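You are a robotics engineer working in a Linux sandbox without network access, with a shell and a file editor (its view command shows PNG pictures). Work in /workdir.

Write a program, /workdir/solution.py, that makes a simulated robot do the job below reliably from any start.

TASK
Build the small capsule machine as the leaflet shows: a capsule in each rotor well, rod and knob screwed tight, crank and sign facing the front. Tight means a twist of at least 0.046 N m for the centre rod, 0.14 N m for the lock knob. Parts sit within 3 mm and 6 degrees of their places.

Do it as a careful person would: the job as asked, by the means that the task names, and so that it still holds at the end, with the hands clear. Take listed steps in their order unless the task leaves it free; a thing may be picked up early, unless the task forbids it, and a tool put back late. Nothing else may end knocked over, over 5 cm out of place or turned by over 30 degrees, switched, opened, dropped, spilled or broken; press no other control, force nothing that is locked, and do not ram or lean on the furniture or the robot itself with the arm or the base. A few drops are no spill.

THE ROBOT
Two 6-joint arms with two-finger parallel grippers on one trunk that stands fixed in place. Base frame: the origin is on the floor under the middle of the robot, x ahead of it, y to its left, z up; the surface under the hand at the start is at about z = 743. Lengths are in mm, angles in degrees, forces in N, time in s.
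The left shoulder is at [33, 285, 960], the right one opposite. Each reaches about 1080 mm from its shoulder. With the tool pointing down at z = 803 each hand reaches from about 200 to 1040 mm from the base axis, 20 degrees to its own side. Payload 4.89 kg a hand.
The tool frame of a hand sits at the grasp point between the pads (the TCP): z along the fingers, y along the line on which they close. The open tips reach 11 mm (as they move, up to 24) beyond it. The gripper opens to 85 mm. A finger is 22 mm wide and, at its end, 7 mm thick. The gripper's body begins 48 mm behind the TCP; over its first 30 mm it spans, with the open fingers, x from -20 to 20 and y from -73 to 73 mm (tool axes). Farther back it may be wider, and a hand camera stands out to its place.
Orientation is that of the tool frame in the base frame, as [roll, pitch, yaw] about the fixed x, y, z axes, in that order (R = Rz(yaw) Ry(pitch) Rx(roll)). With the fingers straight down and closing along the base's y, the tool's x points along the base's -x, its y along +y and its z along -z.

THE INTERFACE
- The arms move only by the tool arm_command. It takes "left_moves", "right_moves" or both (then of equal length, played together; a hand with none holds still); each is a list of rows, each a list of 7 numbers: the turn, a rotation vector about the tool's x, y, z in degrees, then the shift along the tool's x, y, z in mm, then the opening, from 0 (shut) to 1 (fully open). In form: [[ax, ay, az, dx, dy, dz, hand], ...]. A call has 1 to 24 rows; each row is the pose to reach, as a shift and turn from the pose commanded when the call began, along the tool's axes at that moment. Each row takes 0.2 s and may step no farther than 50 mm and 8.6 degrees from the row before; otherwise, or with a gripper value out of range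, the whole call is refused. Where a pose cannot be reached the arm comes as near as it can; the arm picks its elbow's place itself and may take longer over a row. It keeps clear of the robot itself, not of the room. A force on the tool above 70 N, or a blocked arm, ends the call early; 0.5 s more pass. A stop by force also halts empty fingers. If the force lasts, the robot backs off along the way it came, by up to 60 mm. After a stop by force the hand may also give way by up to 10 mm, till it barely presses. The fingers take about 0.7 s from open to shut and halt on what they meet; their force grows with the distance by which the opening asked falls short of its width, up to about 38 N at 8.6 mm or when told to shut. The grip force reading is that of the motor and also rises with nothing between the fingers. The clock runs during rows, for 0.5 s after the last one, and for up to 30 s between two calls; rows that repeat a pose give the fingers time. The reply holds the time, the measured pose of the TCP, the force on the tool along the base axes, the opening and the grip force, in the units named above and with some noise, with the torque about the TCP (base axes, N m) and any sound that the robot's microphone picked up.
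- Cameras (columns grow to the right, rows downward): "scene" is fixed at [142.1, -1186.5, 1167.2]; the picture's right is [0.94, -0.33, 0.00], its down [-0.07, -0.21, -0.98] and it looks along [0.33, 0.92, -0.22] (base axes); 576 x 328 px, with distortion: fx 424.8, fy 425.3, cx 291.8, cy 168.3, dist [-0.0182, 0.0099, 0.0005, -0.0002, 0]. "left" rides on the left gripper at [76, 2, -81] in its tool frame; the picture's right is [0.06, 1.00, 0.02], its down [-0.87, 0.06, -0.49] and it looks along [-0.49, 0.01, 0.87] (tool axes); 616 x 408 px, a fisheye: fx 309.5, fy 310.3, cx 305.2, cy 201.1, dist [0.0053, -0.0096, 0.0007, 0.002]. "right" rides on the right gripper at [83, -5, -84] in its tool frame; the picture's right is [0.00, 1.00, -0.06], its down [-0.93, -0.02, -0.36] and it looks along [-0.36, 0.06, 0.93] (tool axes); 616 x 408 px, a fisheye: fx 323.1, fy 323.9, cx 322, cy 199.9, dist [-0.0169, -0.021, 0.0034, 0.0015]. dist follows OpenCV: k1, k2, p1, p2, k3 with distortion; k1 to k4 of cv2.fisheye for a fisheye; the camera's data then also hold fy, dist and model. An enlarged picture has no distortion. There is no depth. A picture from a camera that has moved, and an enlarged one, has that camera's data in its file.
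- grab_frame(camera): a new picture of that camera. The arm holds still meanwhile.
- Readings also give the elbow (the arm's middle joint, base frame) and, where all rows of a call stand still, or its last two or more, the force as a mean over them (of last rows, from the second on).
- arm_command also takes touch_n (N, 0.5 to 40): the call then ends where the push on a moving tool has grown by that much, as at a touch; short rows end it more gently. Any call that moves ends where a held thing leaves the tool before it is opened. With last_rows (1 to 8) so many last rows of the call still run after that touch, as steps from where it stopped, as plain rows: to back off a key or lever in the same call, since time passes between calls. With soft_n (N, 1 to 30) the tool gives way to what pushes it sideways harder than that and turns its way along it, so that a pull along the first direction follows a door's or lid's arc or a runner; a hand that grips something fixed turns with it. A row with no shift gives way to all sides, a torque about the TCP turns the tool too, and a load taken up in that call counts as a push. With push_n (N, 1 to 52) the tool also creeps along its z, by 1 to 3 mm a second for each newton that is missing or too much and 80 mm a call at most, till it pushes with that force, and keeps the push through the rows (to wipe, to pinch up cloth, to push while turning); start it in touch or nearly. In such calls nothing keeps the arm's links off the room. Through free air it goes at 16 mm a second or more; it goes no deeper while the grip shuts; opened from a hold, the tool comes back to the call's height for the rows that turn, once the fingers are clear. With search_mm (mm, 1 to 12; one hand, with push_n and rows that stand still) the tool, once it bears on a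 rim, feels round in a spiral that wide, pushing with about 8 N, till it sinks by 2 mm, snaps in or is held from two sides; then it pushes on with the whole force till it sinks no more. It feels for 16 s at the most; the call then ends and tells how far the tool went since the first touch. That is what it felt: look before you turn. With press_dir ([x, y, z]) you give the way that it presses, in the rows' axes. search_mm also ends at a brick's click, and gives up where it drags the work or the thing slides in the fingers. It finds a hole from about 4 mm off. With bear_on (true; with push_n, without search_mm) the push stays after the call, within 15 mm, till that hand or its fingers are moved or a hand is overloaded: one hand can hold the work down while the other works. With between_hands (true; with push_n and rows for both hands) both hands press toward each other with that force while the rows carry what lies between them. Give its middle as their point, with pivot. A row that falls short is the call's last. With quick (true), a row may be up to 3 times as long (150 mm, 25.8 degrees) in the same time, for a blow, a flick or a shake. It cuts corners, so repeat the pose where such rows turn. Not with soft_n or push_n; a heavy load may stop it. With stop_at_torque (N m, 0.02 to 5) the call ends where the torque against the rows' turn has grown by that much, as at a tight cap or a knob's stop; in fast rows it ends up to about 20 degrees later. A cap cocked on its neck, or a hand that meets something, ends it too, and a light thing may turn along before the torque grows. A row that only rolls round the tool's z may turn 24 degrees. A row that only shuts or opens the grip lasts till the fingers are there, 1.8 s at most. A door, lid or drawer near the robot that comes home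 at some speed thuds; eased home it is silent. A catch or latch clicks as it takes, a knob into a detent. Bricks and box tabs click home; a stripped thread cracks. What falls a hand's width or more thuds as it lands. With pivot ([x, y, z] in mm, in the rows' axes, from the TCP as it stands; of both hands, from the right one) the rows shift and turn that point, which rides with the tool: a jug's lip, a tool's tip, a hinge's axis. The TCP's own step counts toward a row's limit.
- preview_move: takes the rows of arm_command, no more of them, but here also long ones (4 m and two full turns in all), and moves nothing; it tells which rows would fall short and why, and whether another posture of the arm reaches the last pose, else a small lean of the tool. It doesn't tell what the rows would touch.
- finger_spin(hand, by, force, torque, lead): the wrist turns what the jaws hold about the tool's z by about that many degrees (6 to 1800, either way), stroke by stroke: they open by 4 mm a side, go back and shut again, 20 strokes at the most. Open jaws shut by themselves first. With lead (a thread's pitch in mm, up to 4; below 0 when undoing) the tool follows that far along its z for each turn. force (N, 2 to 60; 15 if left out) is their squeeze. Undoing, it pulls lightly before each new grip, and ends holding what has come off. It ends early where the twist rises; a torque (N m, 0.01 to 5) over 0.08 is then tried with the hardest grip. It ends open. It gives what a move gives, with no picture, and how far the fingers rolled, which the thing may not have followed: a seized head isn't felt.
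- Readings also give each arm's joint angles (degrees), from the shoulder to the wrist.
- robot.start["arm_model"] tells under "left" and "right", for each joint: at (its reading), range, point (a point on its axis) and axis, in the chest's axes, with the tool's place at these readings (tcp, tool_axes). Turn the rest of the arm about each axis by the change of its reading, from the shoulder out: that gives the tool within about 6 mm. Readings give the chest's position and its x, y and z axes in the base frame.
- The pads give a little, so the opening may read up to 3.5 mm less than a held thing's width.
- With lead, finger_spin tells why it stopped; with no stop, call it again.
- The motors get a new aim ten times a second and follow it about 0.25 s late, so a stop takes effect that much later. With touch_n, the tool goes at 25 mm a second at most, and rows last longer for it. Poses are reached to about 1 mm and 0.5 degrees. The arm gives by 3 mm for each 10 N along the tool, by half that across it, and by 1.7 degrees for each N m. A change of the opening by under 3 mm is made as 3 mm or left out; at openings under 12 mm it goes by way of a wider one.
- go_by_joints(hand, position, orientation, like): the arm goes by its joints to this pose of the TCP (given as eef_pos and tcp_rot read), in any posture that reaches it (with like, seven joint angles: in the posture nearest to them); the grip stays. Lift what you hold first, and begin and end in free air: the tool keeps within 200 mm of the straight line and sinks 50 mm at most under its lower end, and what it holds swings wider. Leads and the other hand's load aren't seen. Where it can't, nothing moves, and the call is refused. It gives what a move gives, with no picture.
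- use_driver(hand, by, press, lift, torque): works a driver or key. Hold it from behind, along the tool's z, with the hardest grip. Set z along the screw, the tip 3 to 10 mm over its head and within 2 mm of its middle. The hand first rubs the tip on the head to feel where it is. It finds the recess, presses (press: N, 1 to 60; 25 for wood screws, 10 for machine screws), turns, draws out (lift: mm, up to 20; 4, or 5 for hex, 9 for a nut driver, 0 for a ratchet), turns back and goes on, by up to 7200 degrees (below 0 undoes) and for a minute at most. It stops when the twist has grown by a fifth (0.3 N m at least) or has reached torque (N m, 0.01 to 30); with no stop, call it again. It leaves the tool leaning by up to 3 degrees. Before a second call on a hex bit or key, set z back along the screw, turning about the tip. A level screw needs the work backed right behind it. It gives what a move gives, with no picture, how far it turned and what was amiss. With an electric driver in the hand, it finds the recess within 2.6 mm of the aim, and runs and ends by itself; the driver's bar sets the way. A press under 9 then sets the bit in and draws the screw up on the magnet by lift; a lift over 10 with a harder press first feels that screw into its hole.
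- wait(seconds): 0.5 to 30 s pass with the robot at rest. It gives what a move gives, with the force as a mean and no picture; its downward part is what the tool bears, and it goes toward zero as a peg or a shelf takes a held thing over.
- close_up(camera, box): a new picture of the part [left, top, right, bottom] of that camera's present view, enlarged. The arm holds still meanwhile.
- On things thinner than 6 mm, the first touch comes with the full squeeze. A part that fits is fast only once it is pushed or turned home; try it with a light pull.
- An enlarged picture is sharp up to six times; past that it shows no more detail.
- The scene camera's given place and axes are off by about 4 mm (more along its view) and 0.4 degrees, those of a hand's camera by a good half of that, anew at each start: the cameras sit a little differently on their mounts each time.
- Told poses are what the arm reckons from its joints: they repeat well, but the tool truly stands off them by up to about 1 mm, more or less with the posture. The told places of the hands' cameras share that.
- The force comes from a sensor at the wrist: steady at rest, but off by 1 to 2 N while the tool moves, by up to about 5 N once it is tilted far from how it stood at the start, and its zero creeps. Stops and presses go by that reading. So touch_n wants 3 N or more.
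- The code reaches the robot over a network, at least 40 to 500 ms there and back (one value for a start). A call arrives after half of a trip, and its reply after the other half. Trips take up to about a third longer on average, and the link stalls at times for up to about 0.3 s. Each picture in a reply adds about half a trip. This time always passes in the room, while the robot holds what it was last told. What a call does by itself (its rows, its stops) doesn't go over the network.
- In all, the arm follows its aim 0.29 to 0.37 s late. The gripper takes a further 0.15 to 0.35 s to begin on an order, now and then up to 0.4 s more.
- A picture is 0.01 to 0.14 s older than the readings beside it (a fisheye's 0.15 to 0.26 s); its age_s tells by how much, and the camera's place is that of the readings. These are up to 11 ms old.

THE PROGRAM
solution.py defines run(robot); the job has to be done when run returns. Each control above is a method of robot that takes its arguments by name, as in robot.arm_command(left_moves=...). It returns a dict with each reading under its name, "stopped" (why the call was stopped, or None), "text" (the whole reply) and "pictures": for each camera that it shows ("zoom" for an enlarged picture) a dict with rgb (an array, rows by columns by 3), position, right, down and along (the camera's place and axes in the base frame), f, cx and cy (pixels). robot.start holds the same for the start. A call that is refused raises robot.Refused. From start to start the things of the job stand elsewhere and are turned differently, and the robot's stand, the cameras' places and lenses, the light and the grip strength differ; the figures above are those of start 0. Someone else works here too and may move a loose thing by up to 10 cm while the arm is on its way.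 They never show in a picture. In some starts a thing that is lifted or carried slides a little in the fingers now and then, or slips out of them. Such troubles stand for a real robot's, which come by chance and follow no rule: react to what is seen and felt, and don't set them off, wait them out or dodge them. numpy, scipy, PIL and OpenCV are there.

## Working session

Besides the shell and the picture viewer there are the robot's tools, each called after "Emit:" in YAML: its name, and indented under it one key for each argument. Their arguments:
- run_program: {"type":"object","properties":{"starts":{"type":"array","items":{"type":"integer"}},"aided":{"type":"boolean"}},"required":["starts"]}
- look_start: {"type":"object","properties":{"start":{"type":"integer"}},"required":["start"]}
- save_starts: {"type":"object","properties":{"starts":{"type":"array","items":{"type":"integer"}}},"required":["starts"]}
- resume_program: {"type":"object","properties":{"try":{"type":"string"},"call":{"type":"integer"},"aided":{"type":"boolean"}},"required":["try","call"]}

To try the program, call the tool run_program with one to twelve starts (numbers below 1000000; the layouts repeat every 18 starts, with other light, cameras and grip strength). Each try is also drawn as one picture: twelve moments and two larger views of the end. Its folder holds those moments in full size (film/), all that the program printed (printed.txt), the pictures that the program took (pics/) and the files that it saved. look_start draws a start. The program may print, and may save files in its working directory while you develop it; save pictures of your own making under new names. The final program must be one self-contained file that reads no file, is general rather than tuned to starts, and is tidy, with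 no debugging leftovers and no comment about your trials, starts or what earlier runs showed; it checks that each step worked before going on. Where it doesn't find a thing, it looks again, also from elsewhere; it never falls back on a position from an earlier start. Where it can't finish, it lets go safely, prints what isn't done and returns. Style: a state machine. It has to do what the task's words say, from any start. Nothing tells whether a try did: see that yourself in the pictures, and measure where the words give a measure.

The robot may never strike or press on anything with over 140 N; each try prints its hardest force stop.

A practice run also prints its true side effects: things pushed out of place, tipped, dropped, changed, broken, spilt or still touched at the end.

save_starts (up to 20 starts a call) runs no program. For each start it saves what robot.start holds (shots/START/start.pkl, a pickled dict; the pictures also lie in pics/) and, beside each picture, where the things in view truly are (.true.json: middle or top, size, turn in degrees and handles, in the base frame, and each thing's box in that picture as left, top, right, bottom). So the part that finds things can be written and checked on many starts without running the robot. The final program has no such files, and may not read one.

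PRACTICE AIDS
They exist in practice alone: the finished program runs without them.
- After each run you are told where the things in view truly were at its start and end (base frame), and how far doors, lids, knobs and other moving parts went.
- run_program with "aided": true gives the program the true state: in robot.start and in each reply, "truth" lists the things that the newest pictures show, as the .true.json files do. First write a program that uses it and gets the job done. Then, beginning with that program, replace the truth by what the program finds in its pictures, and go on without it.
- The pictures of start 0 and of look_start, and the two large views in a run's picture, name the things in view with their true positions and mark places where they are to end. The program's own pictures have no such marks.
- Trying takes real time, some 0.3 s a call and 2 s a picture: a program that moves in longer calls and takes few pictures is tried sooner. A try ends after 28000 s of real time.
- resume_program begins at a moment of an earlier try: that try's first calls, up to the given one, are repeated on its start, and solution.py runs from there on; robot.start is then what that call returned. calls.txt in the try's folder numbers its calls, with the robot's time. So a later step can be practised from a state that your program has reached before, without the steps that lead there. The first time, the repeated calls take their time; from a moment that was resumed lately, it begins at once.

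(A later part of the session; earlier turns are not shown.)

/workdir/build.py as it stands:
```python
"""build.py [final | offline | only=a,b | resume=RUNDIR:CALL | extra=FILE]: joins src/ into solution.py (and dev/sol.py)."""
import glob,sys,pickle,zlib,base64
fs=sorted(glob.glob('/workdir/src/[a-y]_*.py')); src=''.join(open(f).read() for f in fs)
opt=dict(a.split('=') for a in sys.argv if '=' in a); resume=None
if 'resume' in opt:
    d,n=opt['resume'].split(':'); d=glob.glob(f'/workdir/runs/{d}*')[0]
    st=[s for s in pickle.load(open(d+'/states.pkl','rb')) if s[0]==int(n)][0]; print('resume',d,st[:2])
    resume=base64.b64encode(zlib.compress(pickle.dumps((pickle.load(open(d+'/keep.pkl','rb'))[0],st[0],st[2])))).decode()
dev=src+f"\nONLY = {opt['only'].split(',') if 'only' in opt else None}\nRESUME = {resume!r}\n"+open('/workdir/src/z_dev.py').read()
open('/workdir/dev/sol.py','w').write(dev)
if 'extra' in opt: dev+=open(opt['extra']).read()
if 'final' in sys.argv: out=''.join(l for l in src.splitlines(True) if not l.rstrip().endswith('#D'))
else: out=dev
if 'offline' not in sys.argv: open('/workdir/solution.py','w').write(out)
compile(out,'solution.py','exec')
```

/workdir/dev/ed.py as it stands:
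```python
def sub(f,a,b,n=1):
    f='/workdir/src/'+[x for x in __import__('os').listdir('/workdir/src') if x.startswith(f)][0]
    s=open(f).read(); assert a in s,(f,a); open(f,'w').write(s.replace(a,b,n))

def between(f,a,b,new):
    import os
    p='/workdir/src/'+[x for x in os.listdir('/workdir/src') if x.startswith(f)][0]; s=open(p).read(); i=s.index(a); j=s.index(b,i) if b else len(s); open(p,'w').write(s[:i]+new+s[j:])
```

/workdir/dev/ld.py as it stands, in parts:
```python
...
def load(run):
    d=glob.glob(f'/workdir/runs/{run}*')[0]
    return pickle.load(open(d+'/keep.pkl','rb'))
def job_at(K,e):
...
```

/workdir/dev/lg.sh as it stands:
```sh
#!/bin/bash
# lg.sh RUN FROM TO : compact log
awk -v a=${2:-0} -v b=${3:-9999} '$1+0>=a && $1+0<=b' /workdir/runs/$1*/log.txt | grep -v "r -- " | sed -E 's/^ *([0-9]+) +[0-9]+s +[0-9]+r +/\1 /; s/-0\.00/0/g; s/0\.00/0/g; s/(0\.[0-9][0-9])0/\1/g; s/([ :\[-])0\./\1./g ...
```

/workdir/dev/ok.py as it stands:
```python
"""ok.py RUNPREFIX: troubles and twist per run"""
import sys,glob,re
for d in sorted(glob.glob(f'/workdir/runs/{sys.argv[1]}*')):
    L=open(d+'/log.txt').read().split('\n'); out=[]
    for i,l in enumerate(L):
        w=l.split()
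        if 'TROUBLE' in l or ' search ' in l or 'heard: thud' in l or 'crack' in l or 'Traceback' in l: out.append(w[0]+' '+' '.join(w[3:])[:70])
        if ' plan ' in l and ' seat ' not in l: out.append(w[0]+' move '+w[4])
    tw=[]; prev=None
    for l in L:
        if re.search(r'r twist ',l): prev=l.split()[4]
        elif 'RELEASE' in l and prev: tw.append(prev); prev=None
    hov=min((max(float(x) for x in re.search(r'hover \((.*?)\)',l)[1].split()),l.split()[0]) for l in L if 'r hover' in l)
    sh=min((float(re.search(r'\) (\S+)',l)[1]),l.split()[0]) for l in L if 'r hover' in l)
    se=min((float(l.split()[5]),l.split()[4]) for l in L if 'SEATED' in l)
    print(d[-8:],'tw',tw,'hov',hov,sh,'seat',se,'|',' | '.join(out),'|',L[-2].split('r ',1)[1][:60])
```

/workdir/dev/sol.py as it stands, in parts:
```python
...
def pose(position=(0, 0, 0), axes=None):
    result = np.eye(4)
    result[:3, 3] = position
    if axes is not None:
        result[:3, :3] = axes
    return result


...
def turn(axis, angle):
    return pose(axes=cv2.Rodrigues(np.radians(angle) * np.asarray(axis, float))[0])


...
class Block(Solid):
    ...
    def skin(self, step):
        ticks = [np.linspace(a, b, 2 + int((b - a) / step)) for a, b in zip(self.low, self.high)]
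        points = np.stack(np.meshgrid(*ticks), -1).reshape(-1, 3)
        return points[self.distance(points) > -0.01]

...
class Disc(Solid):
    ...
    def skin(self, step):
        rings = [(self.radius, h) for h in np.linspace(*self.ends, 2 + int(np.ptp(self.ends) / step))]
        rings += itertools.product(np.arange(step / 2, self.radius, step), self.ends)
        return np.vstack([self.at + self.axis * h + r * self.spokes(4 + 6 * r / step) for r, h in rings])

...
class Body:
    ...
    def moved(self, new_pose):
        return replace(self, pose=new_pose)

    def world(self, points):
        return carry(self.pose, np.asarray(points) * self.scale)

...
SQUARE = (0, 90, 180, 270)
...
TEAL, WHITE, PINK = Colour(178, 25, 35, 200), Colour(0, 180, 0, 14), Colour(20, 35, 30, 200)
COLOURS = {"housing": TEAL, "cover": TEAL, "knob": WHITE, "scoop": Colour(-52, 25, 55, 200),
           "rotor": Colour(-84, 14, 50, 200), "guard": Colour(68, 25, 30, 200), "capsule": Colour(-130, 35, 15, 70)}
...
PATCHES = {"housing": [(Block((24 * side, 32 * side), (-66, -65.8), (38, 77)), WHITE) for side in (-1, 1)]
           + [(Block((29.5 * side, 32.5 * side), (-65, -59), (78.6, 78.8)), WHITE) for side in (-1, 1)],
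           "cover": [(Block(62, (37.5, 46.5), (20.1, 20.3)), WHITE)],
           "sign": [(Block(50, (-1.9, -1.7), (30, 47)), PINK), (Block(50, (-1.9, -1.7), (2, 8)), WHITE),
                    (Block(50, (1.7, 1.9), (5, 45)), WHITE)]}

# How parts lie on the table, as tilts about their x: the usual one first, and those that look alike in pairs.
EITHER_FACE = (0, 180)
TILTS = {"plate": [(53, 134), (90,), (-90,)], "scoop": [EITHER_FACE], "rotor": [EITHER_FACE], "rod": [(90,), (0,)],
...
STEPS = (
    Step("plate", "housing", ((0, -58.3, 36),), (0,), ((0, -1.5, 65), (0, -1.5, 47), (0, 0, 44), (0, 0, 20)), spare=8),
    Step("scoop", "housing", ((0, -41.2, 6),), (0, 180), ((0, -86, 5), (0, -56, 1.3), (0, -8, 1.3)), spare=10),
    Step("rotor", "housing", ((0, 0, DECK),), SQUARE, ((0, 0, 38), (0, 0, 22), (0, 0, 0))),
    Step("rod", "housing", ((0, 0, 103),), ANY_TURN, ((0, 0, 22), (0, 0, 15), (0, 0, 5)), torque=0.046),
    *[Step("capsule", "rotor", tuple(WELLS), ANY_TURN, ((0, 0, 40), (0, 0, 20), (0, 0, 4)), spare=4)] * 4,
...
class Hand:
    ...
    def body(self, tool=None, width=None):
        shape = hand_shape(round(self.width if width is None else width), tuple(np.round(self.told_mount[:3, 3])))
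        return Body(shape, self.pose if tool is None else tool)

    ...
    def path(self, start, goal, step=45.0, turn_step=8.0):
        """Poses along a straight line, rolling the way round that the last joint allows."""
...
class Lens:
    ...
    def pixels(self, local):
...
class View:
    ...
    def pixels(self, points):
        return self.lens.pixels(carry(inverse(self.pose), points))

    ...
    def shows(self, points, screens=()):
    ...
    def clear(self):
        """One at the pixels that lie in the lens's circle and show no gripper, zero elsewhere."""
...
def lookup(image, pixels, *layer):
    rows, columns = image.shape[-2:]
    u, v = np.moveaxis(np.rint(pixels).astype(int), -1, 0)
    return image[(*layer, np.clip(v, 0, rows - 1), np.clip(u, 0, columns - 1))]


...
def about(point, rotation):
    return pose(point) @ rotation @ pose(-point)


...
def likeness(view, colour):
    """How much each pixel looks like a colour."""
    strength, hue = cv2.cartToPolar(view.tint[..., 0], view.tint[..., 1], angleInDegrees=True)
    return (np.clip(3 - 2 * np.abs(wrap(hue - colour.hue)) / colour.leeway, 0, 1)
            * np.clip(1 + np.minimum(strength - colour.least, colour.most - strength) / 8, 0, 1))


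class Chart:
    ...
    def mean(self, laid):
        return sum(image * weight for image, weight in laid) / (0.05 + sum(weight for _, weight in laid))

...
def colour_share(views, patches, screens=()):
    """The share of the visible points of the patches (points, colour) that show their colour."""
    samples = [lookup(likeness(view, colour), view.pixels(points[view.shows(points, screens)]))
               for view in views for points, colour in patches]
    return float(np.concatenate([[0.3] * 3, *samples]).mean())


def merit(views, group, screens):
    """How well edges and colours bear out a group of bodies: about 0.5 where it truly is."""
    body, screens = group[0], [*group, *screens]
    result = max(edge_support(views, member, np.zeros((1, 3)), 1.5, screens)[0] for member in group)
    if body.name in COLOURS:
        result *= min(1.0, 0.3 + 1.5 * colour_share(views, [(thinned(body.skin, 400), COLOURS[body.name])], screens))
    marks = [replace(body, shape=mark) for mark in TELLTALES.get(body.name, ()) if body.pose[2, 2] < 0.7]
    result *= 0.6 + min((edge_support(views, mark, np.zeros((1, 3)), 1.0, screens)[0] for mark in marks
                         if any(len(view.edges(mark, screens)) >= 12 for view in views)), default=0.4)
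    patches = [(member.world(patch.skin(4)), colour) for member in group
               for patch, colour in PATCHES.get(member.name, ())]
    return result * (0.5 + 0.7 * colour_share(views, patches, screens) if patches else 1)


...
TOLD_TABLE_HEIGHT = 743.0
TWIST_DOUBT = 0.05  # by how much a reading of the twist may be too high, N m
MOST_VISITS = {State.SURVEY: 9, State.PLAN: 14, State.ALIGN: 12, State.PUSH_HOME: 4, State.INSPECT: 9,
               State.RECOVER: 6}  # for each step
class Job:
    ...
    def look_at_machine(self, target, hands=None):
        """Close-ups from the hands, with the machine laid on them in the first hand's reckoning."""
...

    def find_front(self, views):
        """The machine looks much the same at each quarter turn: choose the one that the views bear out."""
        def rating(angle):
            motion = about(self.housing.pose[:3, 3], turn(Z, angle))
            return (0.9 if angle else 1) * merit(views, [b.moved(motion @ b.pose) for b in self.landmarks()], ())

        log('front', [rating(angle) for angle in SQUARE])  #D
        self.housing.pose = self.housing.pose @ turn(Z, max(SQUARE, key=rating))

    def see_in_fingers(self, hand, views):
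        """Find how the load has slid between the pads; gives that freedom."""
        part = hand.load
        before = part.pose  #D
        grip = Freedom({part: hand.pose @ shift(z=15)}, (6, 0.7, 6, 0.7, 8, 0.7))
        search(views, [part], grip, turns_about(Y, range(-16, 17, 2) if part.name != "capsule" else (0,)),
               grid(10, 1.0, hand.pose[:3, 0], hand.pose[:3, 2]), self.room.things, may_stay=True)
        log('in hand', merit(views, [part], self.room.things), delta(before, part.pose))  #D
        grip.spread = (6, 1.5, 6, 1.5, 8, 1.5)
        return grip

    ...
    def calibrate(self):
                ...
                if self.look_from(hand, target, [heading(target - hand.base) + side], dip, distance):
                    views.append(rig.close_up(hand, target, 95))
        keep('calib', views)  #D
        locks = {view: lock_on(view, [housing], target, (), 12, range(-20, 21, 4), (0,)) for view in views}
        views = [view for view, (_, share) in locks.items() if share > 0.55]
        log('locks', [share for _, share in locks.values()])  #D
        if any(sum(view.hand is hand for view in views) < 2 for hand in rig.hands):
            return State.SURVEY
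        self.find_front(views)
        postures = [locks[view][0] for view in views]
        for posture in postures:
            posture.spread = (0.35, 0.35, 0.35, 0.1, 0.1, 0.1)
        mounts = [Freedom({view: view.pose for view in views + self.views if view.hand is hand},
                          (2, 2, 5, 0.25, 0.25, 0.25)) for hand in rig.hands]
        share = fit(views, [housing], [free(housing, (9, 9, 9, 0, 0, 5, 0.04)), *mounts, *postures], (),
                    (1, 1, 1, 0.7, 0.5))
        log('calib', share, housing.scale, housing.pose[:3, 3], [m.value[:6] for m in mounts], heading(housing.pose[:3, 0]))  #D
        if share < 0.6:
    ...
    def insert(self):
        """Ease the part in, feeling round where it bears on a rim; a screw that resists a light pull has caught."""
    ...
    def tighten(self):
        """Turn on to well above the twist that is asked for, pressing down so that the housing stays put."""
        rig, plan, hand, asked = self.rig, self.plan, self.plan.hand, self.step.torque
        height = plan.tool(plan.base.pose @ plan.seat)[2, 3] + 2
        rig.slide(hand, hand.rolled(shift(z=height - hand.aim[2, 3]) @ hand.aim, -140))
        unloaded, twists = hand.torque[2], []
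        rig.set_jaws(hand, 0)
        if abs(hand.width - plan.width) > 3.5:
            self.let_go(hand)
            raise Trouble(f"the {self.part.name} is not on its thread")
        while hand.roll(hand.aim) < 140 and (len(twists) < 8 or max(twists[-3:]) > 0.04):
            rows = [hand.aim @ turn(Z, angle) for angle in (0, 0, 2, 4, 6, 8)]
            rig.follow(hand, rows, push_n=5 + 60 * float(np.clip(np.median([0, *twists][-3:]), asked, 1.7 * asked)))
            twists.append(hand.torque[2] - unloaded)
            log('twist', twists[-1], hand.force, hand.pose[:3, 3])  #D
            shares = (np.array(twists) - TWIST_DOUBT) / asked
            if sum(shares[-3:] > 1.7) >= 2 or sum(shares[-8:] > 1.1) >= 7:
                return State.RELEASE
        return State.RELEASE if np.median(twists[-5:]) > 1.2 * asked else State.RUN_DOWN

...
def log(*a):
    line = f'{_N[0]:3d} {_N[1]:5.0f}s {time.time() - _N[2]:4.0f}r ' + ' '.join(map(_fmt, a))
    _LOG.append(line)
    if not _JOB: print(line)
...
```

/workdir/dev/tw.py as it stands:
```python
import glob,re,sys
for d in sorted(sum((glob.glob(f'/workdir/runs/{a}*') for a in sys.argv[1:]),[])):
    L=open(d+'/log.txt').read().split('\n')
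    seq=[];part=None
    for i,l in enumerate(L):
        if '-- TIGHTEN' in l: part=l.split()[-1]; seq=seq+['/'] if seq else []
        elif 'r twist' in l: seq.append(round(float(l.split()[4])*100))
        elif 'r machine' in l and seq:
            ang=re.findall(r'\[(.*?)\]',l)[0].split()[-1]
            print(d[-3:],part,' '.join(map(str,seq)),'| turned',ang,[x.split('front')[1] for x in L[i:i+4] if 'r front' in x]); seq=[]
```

Emit:
run_program:
  starts: [161,162,163,164,165,166]

```text
start 161: the program ran to its end; ended at 1446 s after 511 calls; force stops 0; side effects: none; picture: runs/048_start161/film.png
truly, at the start (base frame, mm): machine housing middle [715.0, 100.0, 802.0], turned 159.0 degrees; prize scoop middle [547.0, -1.0, 760.0], turned -140.0 degrees; coin plate middle [513.0, -135.0, 758.0], turned -70.0 degrees; capsule rotor middle [935.0, -196.0, 763.0], turned -68.0 degrees; mini capsule middle [632.0, 396.0, 770.0], turned -115.0 degrees; mini capsule middle [643.0, 363.0, 770.0], turned 92.0 degrees; mini capsule middle [655.0, 329.0, 770.0], turned 164.0 degrees; mini capsule middle [666.0, 295.0, 770.0], turned -154.0 degrees; rotor guard middle [512.0, 362.0, 758.0], turned -170.0 degrees; capsule hopper middle [747.0, -58.0, 789.0], turned -173.0 degrees; hopper cover middle [464.0, 232.0, 759.0], turned -172.0 degrees; header sign middle [567.0, -298.0, 776.0], turned 86.0 degrees; centre rod middle [677.0, 262.0, 797.0], turned 55.0 degrees; lock knob middle [462.0, 328.0, 759.0], turned -29.0 degrees; leaflet middle [837.0, 472.0, 880.0], turned -94.0 degrees; capsule holder middle [653.0, 334.0, 757.0], turned -71.0 degrees
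truly, at the end (base frame, mm): machine housing middle [661.0, 96.0, 802.0], turned -142.0 degrees; prize scoop middle [639.0, 125.0, 765.0], turned -141.0 degrees; coin plate middle [623.0, 144.0, 807.0], turned -142.0 degrees; capsule rotor middle [664.0, 94.0, 842.0], turned -52.0 degrees; mini capsule middle [681.0, 72.0, 842.0], turned -162.0 degrees; mini capsule middle [646.0, 117.0, 842.0], turned 85.0 degrees; mini capsule middle [686.0, 113.0, 842.0], turned -131.0 degrees; mini capsule middle [641.0, 77.0, 842.0], turned -139.0 degrees; rotor guard middle [664.0, 94.0, 866.0], turned 164.0 degrees; capsule hopper middle [664.0, 94.0, 868.0], turned -142.0 degrees; hopper cover middle [664.0, 94.0, 912.0], turned 128.0 degrees; header sign middle [634.0, 70.0, 935.0], turned 129.0 degrees; centre rod middle [664.0, 94.0, 890.0], turned 134.0 degrees; lock knob middle [664.0, 94.0, 933.0], turned -22.0 degrees; slotted holder middle [570.0, -259.0, 757.0], turned -94.0 degrees; capsule holder middle [653.0, 335.0, 757.0], turned -72.0 degrees
INSPECT: the scoop is not on its seat
Not seen: scoop
Not seen: scoop
INSPECT: the scoop is not on its seat
Not seen: scoop
INSPECT: the scoop is not on its seat
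Not seen: scoop
INSPECT: the scoop is not on its seat
Not seen: scoop
INSPECT: the scoop is not on its seat
Not seen: scoop
INSPECT: the machine is not where it was
Not seen: scoop
INSPECT: the scoop is not on its seat
Not done: scoop

start 162: the program ran to its end; ended at 1072 s after 337 calls; force stops 0; side effects: none; picture: runs/048_start162/film.png
truly, at the start (base frame, mm): machine housing middle [626.0, -64.0, 796.0], turned -172.0 degrees; prize scoop middle [486.0, 14.0, 754.0], turned -174.0 degrees; coin plate middle [575.0, -173.0, 752.0], turned -23.0 degrees; capsule rotor middle [488.0, 135.0, 757.0], turned 47.0 degrees; mini capsule middle [701.0, 225.0, 764.0], turned -170.0 degrees; mini capsule middle [701.0, 190.0, 764.0], turned 7.0 degrees; mini capsule middle [700.0, 155.0, 764.0], turned 157.0 degrees; mini capsule middle [700.0, 119.0, 764.0], turned -67.0 degrees; rotor guard middle [490.0, 325.0, 753.0], turned 116.0 degrees; capsule hopper middle [740.0, -195.0, 783.0], turned -71.0 degrees; hopper cover middle [633.0, -345.0, 754.0], turned 165.0 degrees; header sign middle [431.0, -257.0, 770.0], turned 61.0 degrees; centre rod middle [700.0, 84.0, 791.0], turned -56.0 degrees; lock knob middle [515.0, 243.0, 753.0], turned 104.0 degrees; slotted holder middle [450.0, -223.0, 751.0], turned -119.0 degrees; capsule holder middle [701.0, 160.0, 751.0], turned -91.0 degrees
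truly, at the end (base frame, mm): machine housing middle [616.0, -71.0, 796.0], turned -179.0 degrees; prize scoop middle [615.0, -35.0, 759.0], turned -179.0 degrees; coin plate middle [614.0, -10.0, 801.0], turned -179.0 degrees; capsule rotor middle [615.0, -74.0, 836.0], turned 1.0 degrees; mini capsule middle [617.0, -102.0, 835.0], turned -171.0 degrees; mini capsule middle [615.0, -45.0, 835.0], turned -21.0 degrees; mini capsule middle [644.0, -74.0, 835.0], turned -170.0 degrees; mini capsule middle [587.0, -75.0, 835.0], turned -76.0 degrees; rotor guard middle [615.0, -74.0, 859.0], turned 79.0 degrees; capsule hopper middle [615.0, -74.0, 861.0], turned -89.0 degrees; hopper cover middle [615.0, -74.0, 905.0], turned -179.0 degrees; header sign middle [616.0, -113.0, 927.0], turned -179.0 degrees; centre rod middle [616.0, -74.0, 882.0], turned -62.0 degrees; lock knob middle [616.0, -74.0, 925.0], turned 19.0 degrees; slotted holder middle [450.0, -223.0, 751.0], turned -119.0 degrees
The machine is built.

start 163: the program ran to its end; ended at 1082 s after 332 calls; force stops 0; side effects: none; picture: runs/048_start163/film.png
truly, at the start (base frame, mm): machine housing middle [560.0, 70.0, 795.0], turned 131.0 degrees; prize scoop middle [467.0, -95.0, 751.0], turned -166.0 degrees; coin plate middle [764.0, -236.0, 748.0], turned 141.0 degrees; capsule rotor middle [415.0, 230.0, 754.0], turned -99.0 degrees; mini capsule middle [647.0, 405.0, 753.0], turned 62.0 degrees; mini capsule middle [578.0, 321.0, 761.0], turned 93.0 degrees; mini capsule middle [579.0, 284.0, 761.0], turned -137.0 degrees; mini capsule middle [579.0, 246.0, 761.0], turned 174.0 degrees; rotor guard middle [706.0, 184.0, 749.0], turned 43.0 degrees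; capsule hopper middle [781.0, 3.0, 781.0], turned -176.0 degrees; hopper cover middle [837.0, -128.0, 750.0], turned 105.0 degrees; header sign middle [597.0, -250.0, 768.0], turned 101.0 degrees; centre rod middle [580.0, 209.0, 789.0], turned 73.0 degrees; lock knob middle [507.0, 458.0, 750.0], turned -77.0 degrees; slotted holder middle [589.0, -209.0, 747.0], turned -79.0 degrees; leaflet middle [840.0, 416.0, 880.0], turned -71.0 degrees
truly, at the end (base frame, mm): machine housing middle [583.0, 39.0, 795.0], turned -146.0 degrees; prize scoop middle [562.0, 69.0, 756.0], turned -146.0 degrees; coin plate middle [547.0, 92.0, 800.0], turned -146.0 degrees; capsule rotor middle [585.0, 35.0, 838.0], turned -146.0 degrees; mini capsule middle [561.0, 18.0, 837.0], turned 71.0 degrees; mini capsule middle [603.0, 10.0, 837.0], turned 49.0 degrees; mini capsule middle [612.0, 52.0, 837.0], turned 174.0 degrees; mini capsule middle [569.0, 60.0, 837.0], turned 153.0 degrees; rotor guard middle [586.0, 35.0, 862.0], turned 17.0 degrees; capsule hopper middle [586.0, 35.0, 865.0], turned -146.0 degrees; hopper cover middle [586.0, 35.0, 911.0], turned -146.0 degrees; header sign middle [609.0, 1.0, 935.0], turned -146.0 degrees; centre rod middle [585.0, 35.0, 887.0], turned 23.0 degrees; lock knob middle [585.0, 35.0, 932.0], turned 20.0 degrees; capsule holder middle [579.0, 290.0, 747.0], turned -89.0 degrees; slotted holder middle [589.0, -209.0, 747.0], turned -79.0 degrees
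The machine is built.

start 164: the program ran to its end; ended at 1139 s after 364 calls; force stops 0; side effects: none; picture: runs/048_start164/film.png
truly, at the start (base frame, mm): machine housing middle [699.0, -69.0, 786.0], turned 119.0 degrees; prize scoop middle [529.0, 369.0, 744.0], turned -126.0 degrees; coin plate middle [529.0, -18.0, 741.0], turned 39.0 degrees; capsule rotor middle [543.0, 107.0, 747.0], turned -34.0 degrees; mini capsule middle [748.0, 295.0, 746.0], turned -61.0 degrees; mini capsule middle [829.0, 196.0, 754.0], turned -64.0 degrees; mini capsule middle [814.0, 163.0, 754.0], turned 123.0 degrees; mini capsule middle [800.0, 130.0, 754.0], turned 75.0 degrees; rotor guard middle [439.0, -125.0, 742.0], turned 125.0 degrees; capsule hopper middle [636.0, -218.0, 773.0], turned 147.0 degrees; hopper cover middle [488.0, -438.0, 743.0], turned 29.0 degrees; header sign middle [401.0, -297.0, 760.0], turned 82.0 degrees; centre rod middle [786.0, 97.0, 781.0], turned -158.0 degrees; lock knob middle [652.0, 343.0, 743.0], turned 131.0 degrees; slotted holder middle [406.0, -258.0, 740.0], turned -98.0 degrees; capsule holder middle [817.0, 168.0, 740.0], turned -113.0 degrees
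truly, at the end (base frame, mm): machine housing middle [679.0, -47.0, 786.0], turned -98.0 degrees; prize scoop middle [641.0, -41.0, 749.0], turned 82.0 degrees; coin plate middle [618.0, -38.0, 791.0], turned -98.0 degrees; capsule rotor middle [683.0, -47.0, 827.0], turned -8.0 degrees; mini capsule middle [686.0, -18.0, 826.0], turned -137.0 degrees; mini capsule middle [654.0, -42.0, 826.0], turned -79.0 degrees; mini capsule middle [713.0, -51.0, 826.0], turned 69.0 degrees; mini capsule middle [678.0, -76.0, 826.0], turned 26.0 degrees; rotor guard middle [683.0, -47.0, 851.0], turned 128.0 degrees; capsule hopper middle [683.0, -47.0, 853.0], turned 172.0 degrees; hopper cover middle [683.0, -48.0, 898.0], turned -98.0 degrees; header sign middle [722.0, -53.0, 921.0], turned -97.0 degrees; centre rod middle [683.0, -47.0, 875.0], turned 155.0 degrees; lock knob middle [683.0, -47.0, 918.0], turned -21.0 degrees; slotted holder middle [407.0, -258.0, 740.0], turned -98.0 degrees
GRIP: the fingers missed the housing
The machine is built.

start 165: the program ran to its end; ended at 1088 s after 362 calls; force stops 0; side effects: none; picture: runs/048_start165/film.png
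truly, at the start (base frame, mm): machine housing middle [606.0, -125.0, 788.0], turned 120.0 degrees; prize scoop middle [352.0, -79.0, 745.0], turned 119.0 degrees; coin plate middle [441.0, -229.0, 742.0], turned 151.0 degrees; capsule rotor middle [434.0, 59.0, 748.0], turned -96.0 degrees; mini capsule middle [616.0, 172.0, 755.0], turned 130.0 degrees; mini capsule middle [607.0, 137.0, 755.0], turned 78.0 degrees; mini capsule middle [597.0, 102.0, 755.0], turned 100.0 degrees; mini capsule middle [587.0, 67.0, 755.0], turned -22.0 degrees; rotor guard middle [480.0, -71.0, 743.0], turned -171.0 degrees; capsule hopper middle [585.0, -308.0, 774.0], turned -140.0 degrees; hopper cover middle [511.0, -488.0, 744.0], turned -36.0 degrees; header sign middle [337.0, -526.0, 761.0], turned 75.0 degrees; centre rod middle [578.0, 31.0, 782.0], turned 104.0 degrees; lock knob middle [508.0, 234.0, 743.0], turned -74.0 degrees; capsule holder middle [598.0, 108.0, 741.0], turned -105.0 degrees; leaflet middle [810.0, 172.0, 871.0], turned -91.0 degrees
truly, at the end (base frame, mm): machine housing middle [600.0, -99.0, 788.0], turned 58.0 degrees; prize scoop middle [631.0, -118.0, 750.0], turned -122.0 degrees; coin plate middle [653.0, -132.0, 793.0], turned 58.0 degrees; capsule rotor middle [597.0, -97.0, 830.0], turned -122.0 degrees; mini capsule middle [572.0, -81.0, 829.0], turned 79.0 degrees; mini capsule middle [623.0, -113.0, 829.0], turned 32.0 degrees; mini capsule middle [614.0, -72.0, 829.0], turned 99.0 degrees; mini capsule middle [582.0, -123.0, 829.0], turned -12.0 degrees; rotor guard middle [597.0, -96.0, 854.0], turned -177.0 degrees; capsule hopper middle [597.0, -97.0, 856.0], turned -122.0 degrees; hopper cover middle [597.0, -97.0, 902.0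], turned 58.0 degrees; header sign middle [563.0, -75.0, 925.0], turned 58.0 degrees; centre rod middle [597.0, -97.0, 878.0], turned -6.0 degrees; lock knob middle [597.0, -97.0, 922.0], turned 119.0 degrees; slotted holder middle [348.0, -487.0, 741.0], turned -105.0 degrees; capsule holder middle [599.0, 107.0, 741.0], turned -105.0 degrees
GRIP: the fingers missed the cover
The machine is built.

start 166: the program ran to its end; ended at 1185 s after 392 calls; force stops 0; side effects: none; picture: runs/048_start166/film.png
truly, at the start (base frame, mm): machine housing middle [701.0, -184.0, 799.0], turned -41.0 degrees; prize scoop middle [569.0, 272.0, 757.0], turned -128.0 degrees; coin plate middle [510.0, -209.0, 755.0], turned 27.0 degrees; capsule rotor middle [499.0, 46.0, 760.0], turned -101.0 degrees; mini capsule middle [675.0, 96.0, 767.0], turned 110.0 degrees; mini capsule middle [678.0, 60.0, 767.0], turned -62.0 degrees; mini capsule middle [681.0, 25.0, 767.0], turned -28.0 degrees; mini capsule middle [684.0, -11.0, 767.0], turned -73.0 degrees; rotor guard middle [624.0, -321.0, 756.0], turned 135.0 degrees; capsule hopper middle [492.0, -91.0, 786.0], turned -87.0 degrees; hopper cover middle [717.0, -435.0, 756.0], turned -48.0 degrees; header sign middle [459.0, -449.0, 773.0], turned 86.0 degrees; centre rod middle [687.0, -46.0, 794.0], turned -86.0 degrees; lock knob middle [580.0, 117.0, 756.0], turned -97.0 degrees; slotted holder middle [462.0, -410.0, 754.0], turned -94.0 degrees; capsule holder middle [680.0, 30.0, 754.0], turned -85.0 degrees
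truly, at the end (base frame, mm): machine housing middle [763.0, -193.0, 799.0], turned -52.0 degrees; prize scoop middle [735.0, -216.0, 762.0], turned 127.0 degrees; coin plate middle [715.0, -231.0, 804.0], turned -52.0 degrees; capsule rotor middle [767.0, -191.0, 840.0], turned -142.0 degrees; mini capsule middle [790.0, -173.0, 839.0], turned 86.0 degrees; mini capsule middle [785.0, -214.0, 839.0], turned -133.0 degrees; mini capsule middle [744.0, -209.0, 839.0], turned -54.0 degrees; mini capsule middle [749.0, -168.0, 839.0], turned -119.0 degrees; rotor guard middle [766.0, -191.0, 863.0], turned 137.0 degrees; capsule hopper middle [766.0, -191.0, 865.0], turned -142.0 degrees; hopper cover middle [767.0, -191.0, 910.0], turned -52.0 degrees; header sign middle [798.0, -167.0, 932.0], turned -52.0 degrees; lock knob middle [766.0, -191.0, 930.0], turned -107.0 degrees; slotted holder middle [462.0, -410.0, 754.0], turned -94.0 degrees
CARRY: the knob slipped out of the fingers
The machine is built.
```

```bash
cd /workdir && python3 dev/tw.py 048 | cut -c1-150; python3 dev/ok.py 048 | cut -c1-400
```

```text
161 rod 8 11 9 10 11 6 13 9 12 9 12 10 12 15 10 6 7 12 9 10 10 11 12 10 14 8 12 8 15 12 11 13 12 12 | turned 0.31 [' (0.543 0.261 0.336 0.583)']
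161 knob 1 0 1 1 -2 2 1 1 / 9 12 11 17 16 18 23 28 26 30 33 | turned -0.82 [' (0.538 0.171 0.246 0.186)']
162 rod 29 27 | turned -5.35 [' (0.414 0.363 0.296 0.292)']
162 knob 4 7 10 12 10 13 17 22 17 21 23 29 29 | turned -2.56 [' (0.494 0.183 0.190 0.135)']
163 rod 4 36 34 | turned -2.26 [' (0.584 0.279 0.282 0.306)']
163 knob 6 10 11 13 17 19 19 25 28 36 31 | turned -4.76 [' (0.412 0.238 0.117 0.123)']
164 rod 24 19 | turned -2.19 [' (0.684 0.434 0.613 0.308)']
164 knob 3 10 8 16 17 16 21 26 28 32 37 | turned -1.34 [' (0.297 0.105 0.088 0.094)']
165 rod 7 45 37 | turned -1.62 [' (0.672 0.331 0.274 0.552)']
165 knob 4 8 9 11 16 17 20 25 29 33 | turned -0.91 [' (0.495 0.170 0.157 0.174)']
166 rod 18 23 | turned -0.89 [' (0.557 0.280 0.271 0.268)']
166 knob 0 1 -4 2 2 1 2 1 / 7 4 10 11 15 16 19 21 23 28 32 30 | turned -10.40 [' (0.333 0.105 0.109 0.147)']
start161 tw ['0.120', '0.330'] hov (0.198, '173') (0.64, '114') seat (0.225, 'scoop') | 36 move housing | 282 search -0.281 [-0.45 -2.44 -0.28 0.13 0.68 -0.15] [-2.60 -2.60 6.50] | 377 TROUBLE the scoop is not on its seat | 412 TROUBLE the scoop is not on its seat | 432 TROUBLE the scoop is not on its seat | 451 TROUBLE the scoop is not on its seat | 470 TROUBLE the scoop is not on its seat | 490 
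start162 tw ['0.270', '0.290'] hov (0.426, '103') (0.703, '103') seat (0.644, 'plate') | 241 search -0.176 [0.19 -1.83 -0.18 -0.44 -0.26 1.58] [-3.10 -4.90 6.90] | 262 search 0.155 [1.29 1.69 0.15 0.26 0.73 -0.63] [2.70 -2.30 8.40] | end; left to do: () cpu 99.8
start163 tw ['0.340', '0.310'] hov (0.415, '115') (0.645, '115') seat (0.601, 'plate') | 36 move housing | end; left to do: () cpu 110.6
start164 tw ['0.190', '0.370'] hov (0.413, '146') (0.623, '77') seat (0.677, 'cover') | 36 move housing | 45 TROUBLE the fingers missed the housing | 61 move housing | 132 search 3.2 [0.72 -4.04 3.20 0.24 -0.20 0.02] [5.20 3.50 5.40] | 298 search -1.124 [0.38 0.45 -1.12 -1.62 0.03 1.53] [-3.40 -4.50 8.30] | end; left to do: () cpu 154.6
start165 tw ['0.370', '0.330'] hov (0.374, '111') (0.645, '111') seat (0.748, 'knob') | 36 move housing | 245 search -0.185 [0.35 -0.33 -0.18 -0.01 0.09 0.42] [1.00 0.20 -0.10] | 258 TROUBLE the fingers missed the cover | end; left to do: () cpu 162.1
start166 tw ['0.230', '0.300'] hov (0.202, '140') (0.539, '308') seat (0.653, 'scoop') | 36 move housing | 278 TROUBLE the knob slipped out of the fingers | 303 move knob | end; left to do: () cpu 149.4
```

```bash
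cd /workdir && dev/lg.sh 048_start161 112 175 150 | awk '!/twist/ || (NR%5==0)'; ls runs/048_start161/o*rod*; python3 - <<'EOF'
import cv2,glob,numpy as np
fs=sorted(glob.glob('/workdir/runs/048_start161/o*_rod.jpg'))[-2:]
cv2.imwrite('/tmp/m.jpg',np.vstack([cv2.resize(cv2.imread(f),(1100,550)) for f in fs]))
EOF
```

```text
114 hover (0.411) .64 [.55 -.76 .04 0 0 2.09]
117 grip 11.2 11.3 [-.23 -.08 .19] [.60 -.70 .80]
121 machine (0.95 .944) [-.23 .41 -.05 -.03] [-.06 -1.24 -.57]
121 in hand .465 [-.03 .59 .46 .10 .04 0]
124 machine (0.944 .957) [.21 -.02 .08 -.10] [-.24 -1.25 -.52]
124 in hand .469 [-.10 .21 .11 .02 .02 0]
125 > arm_command (stopped in row 6 (left hand): touch)
125 insert .80 [.15 .63 .80] [-.60 -.20 1.00]
126 > finger_spin (fingers rolled: 1060.0 strokes: 7)
127 > finger_spin (fingers rolled: 900.0 strokes: 6)
135 twist .10 [-.80 .80 10] [662.40 96.10 918.40]
140 twist .12 [-.40 .30 8.20] [662.10 96.50 917.10]
145 twist .15 [-.60 .50 10.70] [662.00 96.80 915.60]
150 twist .09 [-.80 .10 8.80] [663.10 96.50 914.30]
155 twist .10 [.20 -1.50 9.50] [662.70 96.50 913.00]
160 twist .15 [-2.00 .60 8.50] [662.30 96.00 911.70]
165 twist .12 [-2.10 .50 10.10] [662.00 96.50 910.30]
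169 machine (0.864 .961) [-.40 -.58 -.50 .31] [-.03 -.69 -1.35]
169 SEATED rod .705 .37 [-.22 .19 1.24 -.10 -.21 0]
169 front (0.543 .261 .336 .583)
169 plan capsule left seat 00 44.3 [0 0 3.75]
173 hover (0.198) 1.000 [0 .63 -.13 0 0 -.19]
runs/048_start161/o114_hover_rod.jpg
runs/048_start161/o121_work_rod.jpg
runs/048_start161/o124_work_rod.jpg
runs/048_start161/o169_check_rod.jpg
```

View /tmp/m.jpg

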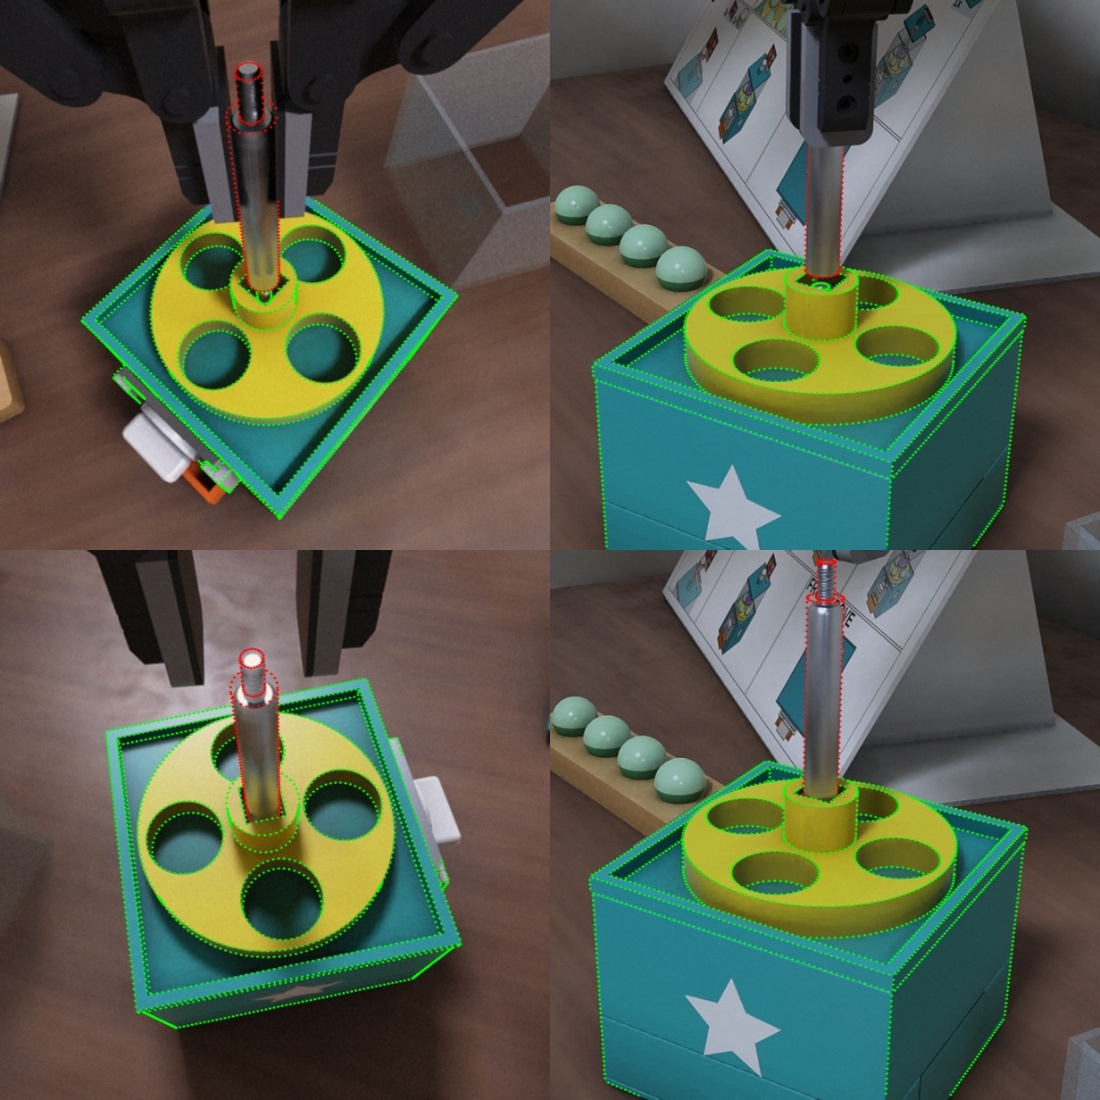

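```bash
cd /workdir && export OMP_NUM_THREADS=1 && grep -n "def shows" -A8 src/d_vision.py && grep -n "def edge_support" -A22 src/d_vision.py && cat > dev/t38.py <<'EOF'
from ld import *
import sol,sys,os,time
sol.log=lambda *a:None
for d in sorted(sum((glob.glob(f'/workdir/runs/{a}*') for a in sys.argv[1:]),[])):
    d=os.path.basename(d); K=load(d); out=[]
    for e in K[1:]:
        if e['tag'] not in ('check_rod','check_knob'): continue
        job,views=job_at(K,e); room=job.room
        job.steps=[s for s in STEPS if s.part==e['tag'][6:]]
        it=iter(views); job.rig.close_up=lambda *a: next(it)
        job.look_at_machine(None,[v.hand for v in views])
        at=job.housing.pose.copy(); r=[]
        for a in SQUARE:
            m=about(at[:3,3],turn(Z,a)); bodies=[b.moved(m@b.pose) for b in room.machine]
            P=dict(PATCHES); P['plate']=[(Block(32.4,(-21.7,-8),(25.8,34.2)),WHITE)]; P['scoop']=[(Block(56.4,(-34.2,-31),(1,24.2)),COLOURS['scoop'])]
            patches=[(b.world(p.skin(4)),c) for b in bodies for p,c in P.get(b.name,())]
            s=np.concatenate([lookup(likeness(v,c),v.pixels(p[v.shows(p,bodies)])) for v in views for p,c in patches])
            r.append(f'{len(s)}:{s.mean() if len(s) else 0:.2f}'.replace('0.','.'))
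        out.append(e['tag'][6:]+' '+' '.join(r))
    print(d[-3:],' | '.join(out),flush=True)
EOF
cd dev && (python3 t38.py 035 028 046_start15 > /tmp/a.txt & python3 t38.py 036 048 > /tmp/b.txt; wait; cat /tmp/a.txt /tmp/b.txt)
```

```text
55:    def shows(self, points, screens=()):
56-        pixels = self.pixels(points)
57-        shown = ((pixels > 3) & (pixels < self.lens.size - 4)).all(-1)
58-        if self.lens.fisheye is not None:
59-            shown &= length(pixels - self.lens.centre) < 0.48 * self.lens.size[0]
60-        rays = unit(points - self.eye)
61-        for screen in dict.fromkeys((*self.screens, *screens)):
62-            if (length(np.cross(rays[shown], screen.middle - self.eye)) < screen.radius).any():
63-                shown[shown] = ~screen.hides(points[shown], self.eye)
151:def edge_support(views, body, offsets, tolerance, screens=()):
152-    """How well the pictures bear out the body's edges at each of the offsets, within a tolerance in mm."""
153-    total, weight = np.zeros(len(offsets)), 0.2
154-    for view in views:
155-        rows = view.edges(body, screens)
156-        if len(rows) < 12:
157-            continue
158-        slack = tolerance / view.grain(body.middle)
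159-        shrink = int(np.clip(slack / 1.5, 1, 4))
160-        share, rows = min(1.0, len(rows) / (2 * body.radius)), thinned(rows, 90)
161-        points = body.world(rows[:, :3])
162-        normals = view.normals(points, rows[:, 3:] @ body.pose[:3, :3].T)
163-        bins = np.rint(np.arctan2(normals[:, 1], normals[:, 0]) / np.pi * EDGE_BINS).astype(int) % EDGE_BINS
164-        pixels = (view.pixels(points + offsets[:, None]) + 0.5) / shrink - 0.5
165-        total += share * lookup(view.edge_map(shrink, int(np.clip(slack / shrink - 0.5, 0, 3))), pixels, bins).mean(1)
166-        weight += share
167-    return total / weight / 100
168-
169-
170-def grid(reach, step, first=X, second=Y):
171-    ticks = np.arange(-round(reach / step), round(reach / step) + 1) * step
172-    return np.array([a * first + b * second for a in ticks for b in ticks if np.hypot(a, b) <= reach + 0.1])
173-
110 rod 323:.89 384:.10 196:.03 252:.02 | knob 272:.96 633:.05 289:.29 298:.07
112 rod 504:.88 357:.22 82:.04 346:.15 | knob 525:.90 272:.00 324:.09 466:.39
114 rod 676:.88 53:.00 30:.13 417:.06 | knob 513:.73 282:.04 272:.21 474:.02
118 rod 701:.82 44:.00 36:.17 425:.11 | knob 312:1.00 272:.01 275:.07 604:.23
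121 rod 427:.71 37:.15 135:.04 646:.16 | knob 308:.96 272:.00 447:.02 604:.17
123 rod 349:.88 132:.50 371:.17 380:.19 | knob 516:.89 604:.32 318:.07 272:.00
132 rod 75:.67 25:.32 394:.00 644:.06 | knob 272:.99 272:.14 449:.08 616:.00
133 rod 632:.85 165:.05 30:.26 317:.01 | knob 487:.89 305:.09 272:.00 568:.01
134 rod 339:.87 97:.00 294:.02 361:.10 | knob 336:.96 272:.02 302:.05 614:.19
135 rod 378:.89 356:.08 368:.05 204:.03 | knob 251:.98 598:.14 272:.15 274:.01
136 rod 678:.86 44:.94 33:.82 442:.30 | knob 252:1.00 272:.02 260:.00 613:.07
137 rod 137:.70 347:.01 331:.00 362:.07 | knob 272:1.00 274:.06 265:.00 617:.10
150 rod 103:.72 30:.07 406:.03 657:.08 | knob 283:.04 603:.30 305:.19 272:1.00
156 rod 327:.88 625:.06 82:.00 30:.23 | knob 262:.98 599:.03 285:.05 272:.26
157 rod 390:.88 685:.06 48:.00 33:.00 | knob 618:.93 256:.28 285:.05 262:.06
158 rod 382:.90 622:.07 103:.02 30:.00 | knob 490:.89 569:.20 296:.06 272:.00
159 rod 280:.83 641:.13 245:.00 33:.03 | knob 639:.87 246:.37 303:.00 272:.00
138 rod 355:.88 625:.05 103:.00 24:.03 | knob 270:1.00 597:.02 261:.00 272:.14
139 rod 712:.76 48:.00 59:.05 401:.11 | knob 278:.88 272:.02 598:.01 426:.26
140 rod 342:.92 626:.20 103:.00 30:.06 | knob 639:.90 260:.42 286:.05 272:.06
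141 rod 385:.82 649:.07 207:.01 33:.03 | knob 471:.92 633:.13 323:.01 272:.00
142 rod 312:.90 152:.36 340:.81 297:.36 | knob 409:.88 727:.12 272:.27 298:.07
143 rod 38:.54 391:.11 691:.00 64:.00 | knob 287:1.00 600:.13 304:.06 272:.00
161 rod 60:.92 322:.20 413:.22 345:.78 | knob 272:1.00 275:.05 600:.34 294:.06
162 rod 25:.71 402:.16 634:.08 79:.01 | knob 270:1.00 635:.21 256:.30 293:.07
163 rod 36:.59 423:.09 676:.03 43:.01 | knob 271:.85 603:.56 320:.00 272:.00
164 rod 351:.87 649:.51 105:.81 28:.74 | knob 657:.81 398:.18 311:.07 272:.03
165 rod 367:.80 391:.10 305:.00 154:.45 | knob 316:.88 272:.00 452:.00 617:.22
166 rod 85:.52 341:.04 385:.04 345:.13 | knob 622:.93 274:.05 308:.07 270:.32
```

```bash
cd /workdir && python3 - <<'EOF'
import sys; sys.path.insert(0,'dev')
from ed import *
between('g','    def find_front(self, views):','    def see_in_fingers','''    def find_front(self, views):
        """A screw may take the machine along, whose outline is the same at each quarter turn: tell them by colour."""
        def rating(angle):
            motion = about(self.housing.pose[:3, 3], turn(Z, angle))
            bodies = [body.moved(motion @ body.pose) for body in self.room.machine]
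            return (0.5 if angle else 1) * colour_share(views, patches_on(bodies, FRONT_PATCHES), bodies)

        log('front', [rating(angle) for angle in SQUARE])  #D
        self.housing.pose = self.housing.pose @ turn(Z, max(SQUARE, key=rating))

''')
sub('g','''        self.find_front(views)
        postures''','''        housing.pose = max((housing.pose @ turn(Z, angle) for angle in SQUARE),
                           key=lambda turned: merit(views, [housing.moved(turned)], ()))
        postures''')
sub('g','''push_n=5 + 60 * float(np.clip(np.median([0, *twists][-3:]), asked, 1.7 * asked)))''','''push_n=5 + 60 * asked)''')
sub('g','''            shares = (np.array(twists) - TWIST_DOUBT) / asked
            if sum(shares[-3:] > 1.7) >= 2 or sum(shares[-8:] > 1.1) >= 7:
''','''            recent = np.array(twists[-8:])
            if sum(recent[-3:] > 1.7 * asked + 0.05) >= 2 or sum(recent > 1.3 * asked + 0.02) >= 6:
''')
sub('g','''TWIST_DOUBT = 0.05  # by how much a reading of the twist may be too high, N m
''','')
sub('e','''def merit(views, group, screens):''','''def patches_on(bodies, patches):
    return [(body.world(patch.skin(4)), colour) for body in bodies for patch, colour in patches.get(body.name, ())]


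def merit(views, group, screens):''')
sub('e','''    patches = [(member.world(patch.skin(4)), colour) for member in group
               for patch, colour in PATCHES.get(member.name, ())]
''','''    patches = patches_on(group, PATCHES)
''')
sub('b','''
# How parts lie on the table''','''FRONT_PATCHES = {**PATCHES, "plate": [(Block(32.4, (-21.7, -8), (25.8, 34.2)), WHITE)],
                 "scoop": [(Block(56.4, (-34.2, -31), (1, 24.2)), COLOURS["scoop"])]}

# How parts lie on the table''')
EOF
python3 build.py; cat > dev/t38.py <<'EOF'
from ld import *
import sol,sys,os,time
out=[]
sol.log=lambda *a: out.append(np.round(a[1],2).tolist()) if a[0]=='front' else None
for d in sorted(sum((glob.glob(f'/workdir/runs/{a}*') for a in sys.argv[1:]),[])):
    d=os.path.basename(d); K=load(d); out.clear()
    for e in K[1:]:
        if e['tag'] not in ('check_rod','check_knob'): continue
        job,views=job_at(K,e); job.steps=[s for s in STEPS if s.part==e['tag'][6:]]
        it=iter(views); job.rig.close_up=lambda *a: next(it)
        job.look_at_machine(None,[v.hand for v in views]); job.find_front(views)
    print(d[-3:],out,flush=True)
EOF
cd dev && OMP_NUM_THREADS=1 python3 t38.py 046_start150 048_start161 048_start166 036_start143; cd ..; dev/lg.sh 048_start164 36 47 170;  dev/lg.sh 048_start165 250 259 170; dev/lg.sh 048_start165 259 285 170 | grep things; dev/lg.sh 048_start161 170 215 | grep hover;  dev/lg.sh 048_start166 135 200 | grep hover
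```

```text
143 [[0.52, 0.05, 0.0, 0.01], [0.99, 0.07, 0.03, 0.0]]
150 [[0.71, 0.05, 0.02, 0.04], [0.04, 0.15, 0.1, 0.5]]
161 [[0.89, 0.1, 0.11, 0.39], [0.99, 0.02, 0.17, 0.03]]
166 [[0.51, 0.02, 0.02, 0.07], [0.92, 0.03, 0.04, 0.16]]
36 locks (0.856 .897 .845 .685 .83 .669 .703 .649)
36 front (0.329 .689 .37 .283)
36 calib .832 .952 [696.25 -71.13 732.30] ([-1.96 .79 2.02 -.45 .02 .18] [2.58 .07 -.04 -.13 -.06 .02]) 119.0
36 find cover ((0.59 0 1) (0.31 0 1))
36 find rotor ((0.54 0 1) (0.12 0 0))
36 find scoop ((0.55 0 1) (0.33 0 0))
36 find guard ((0.52 0 1) (0.18 129 0) (0.14 129 -1) (0.06 0 0))
36 find capsule holder ((0.50 0 1) (0.20 0 0))
36 find sign holder ((0.53 0 0) (0.46 0 1))
36 find capsule ((0.62 0 0) (0.51 0 9) (0.49 0 9) (0.45 0 9) (0.18 0 0) (0.11 0 9) (0.11 0 9))
36 find knob ((0.52 0 0) (0.11 0 0) (0.08 90 0) (00 90 0))
36 find hopper ((0.35 0 1) (0.18 90 -1) (0.18 90 -1) (0.17 0 1))
36 find plate ((0.55 53 0) (0.28 53 -1) (0.27 90 0) (0.18 -90 0))
36 find sign ((0.38 0 4) (0.01 0 4))
36 find rod ((0.23 0 5) (00 0 5))
36 things leaflet:929,100,144/-105 cover:487,-439,11/28 rotor:543,107,15/-32 scoop:529,369,12/-126 guard:439,-126,10/41 capsule_holder:817,168,9/66 sign_holder:406,-258,8
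36 awkward 9
36 better 0 [679.94 -43.62] 179.0
36 plan housing left [679.94 -43.62] 00 31.3 [0 0 0]
40 hover (0.596) .823 [0 .19 -.34 0 0 .12]
43 grip 00 13.3 [.14 .21 .87] [-.20 .30 .60]
45 TROUBLE the fingers missed the housing
253 hover (0.737 .162) .927 [-.55 1.21 .36 0 0 .10]
255 > arm_command (stopped in row 12 (right hand): touch)
256 grip 12.9 25.1 [-.25 .19 -1.87] [.80 .40 -.10]
258 TROUBLE the fingers missed the cover
280 things leaflet:776,172,148/-91 capsule_holder:599,106,7/75 sign_holder:347,-488,8/74 knob:508,232,10/-80 sign:337,-527,29/74 cover:495,-566,11/-34
173 hover (0.198) 1.000 [0 .63 -.13 0 0 -.19]
191 hover (0.622) .979 [-.80 1.17 -.09 0 0 .48]
211 hover (0.574) 1.000 [-.28 1.10 -.17 0 0 -1.47]
140 hover (0.202) 1.000 [1.53 .04 .11 0 0 .02]
159 hover (0.207) 1.000 [2.12 -.07 .28 0 0 1.48]
178 hover (0.637) 1.000 [3.46 1.31 .16 0 0 -.05]
197 hover (0.641) 1.000 [3.15 .37 .25 0 0 .01]
```

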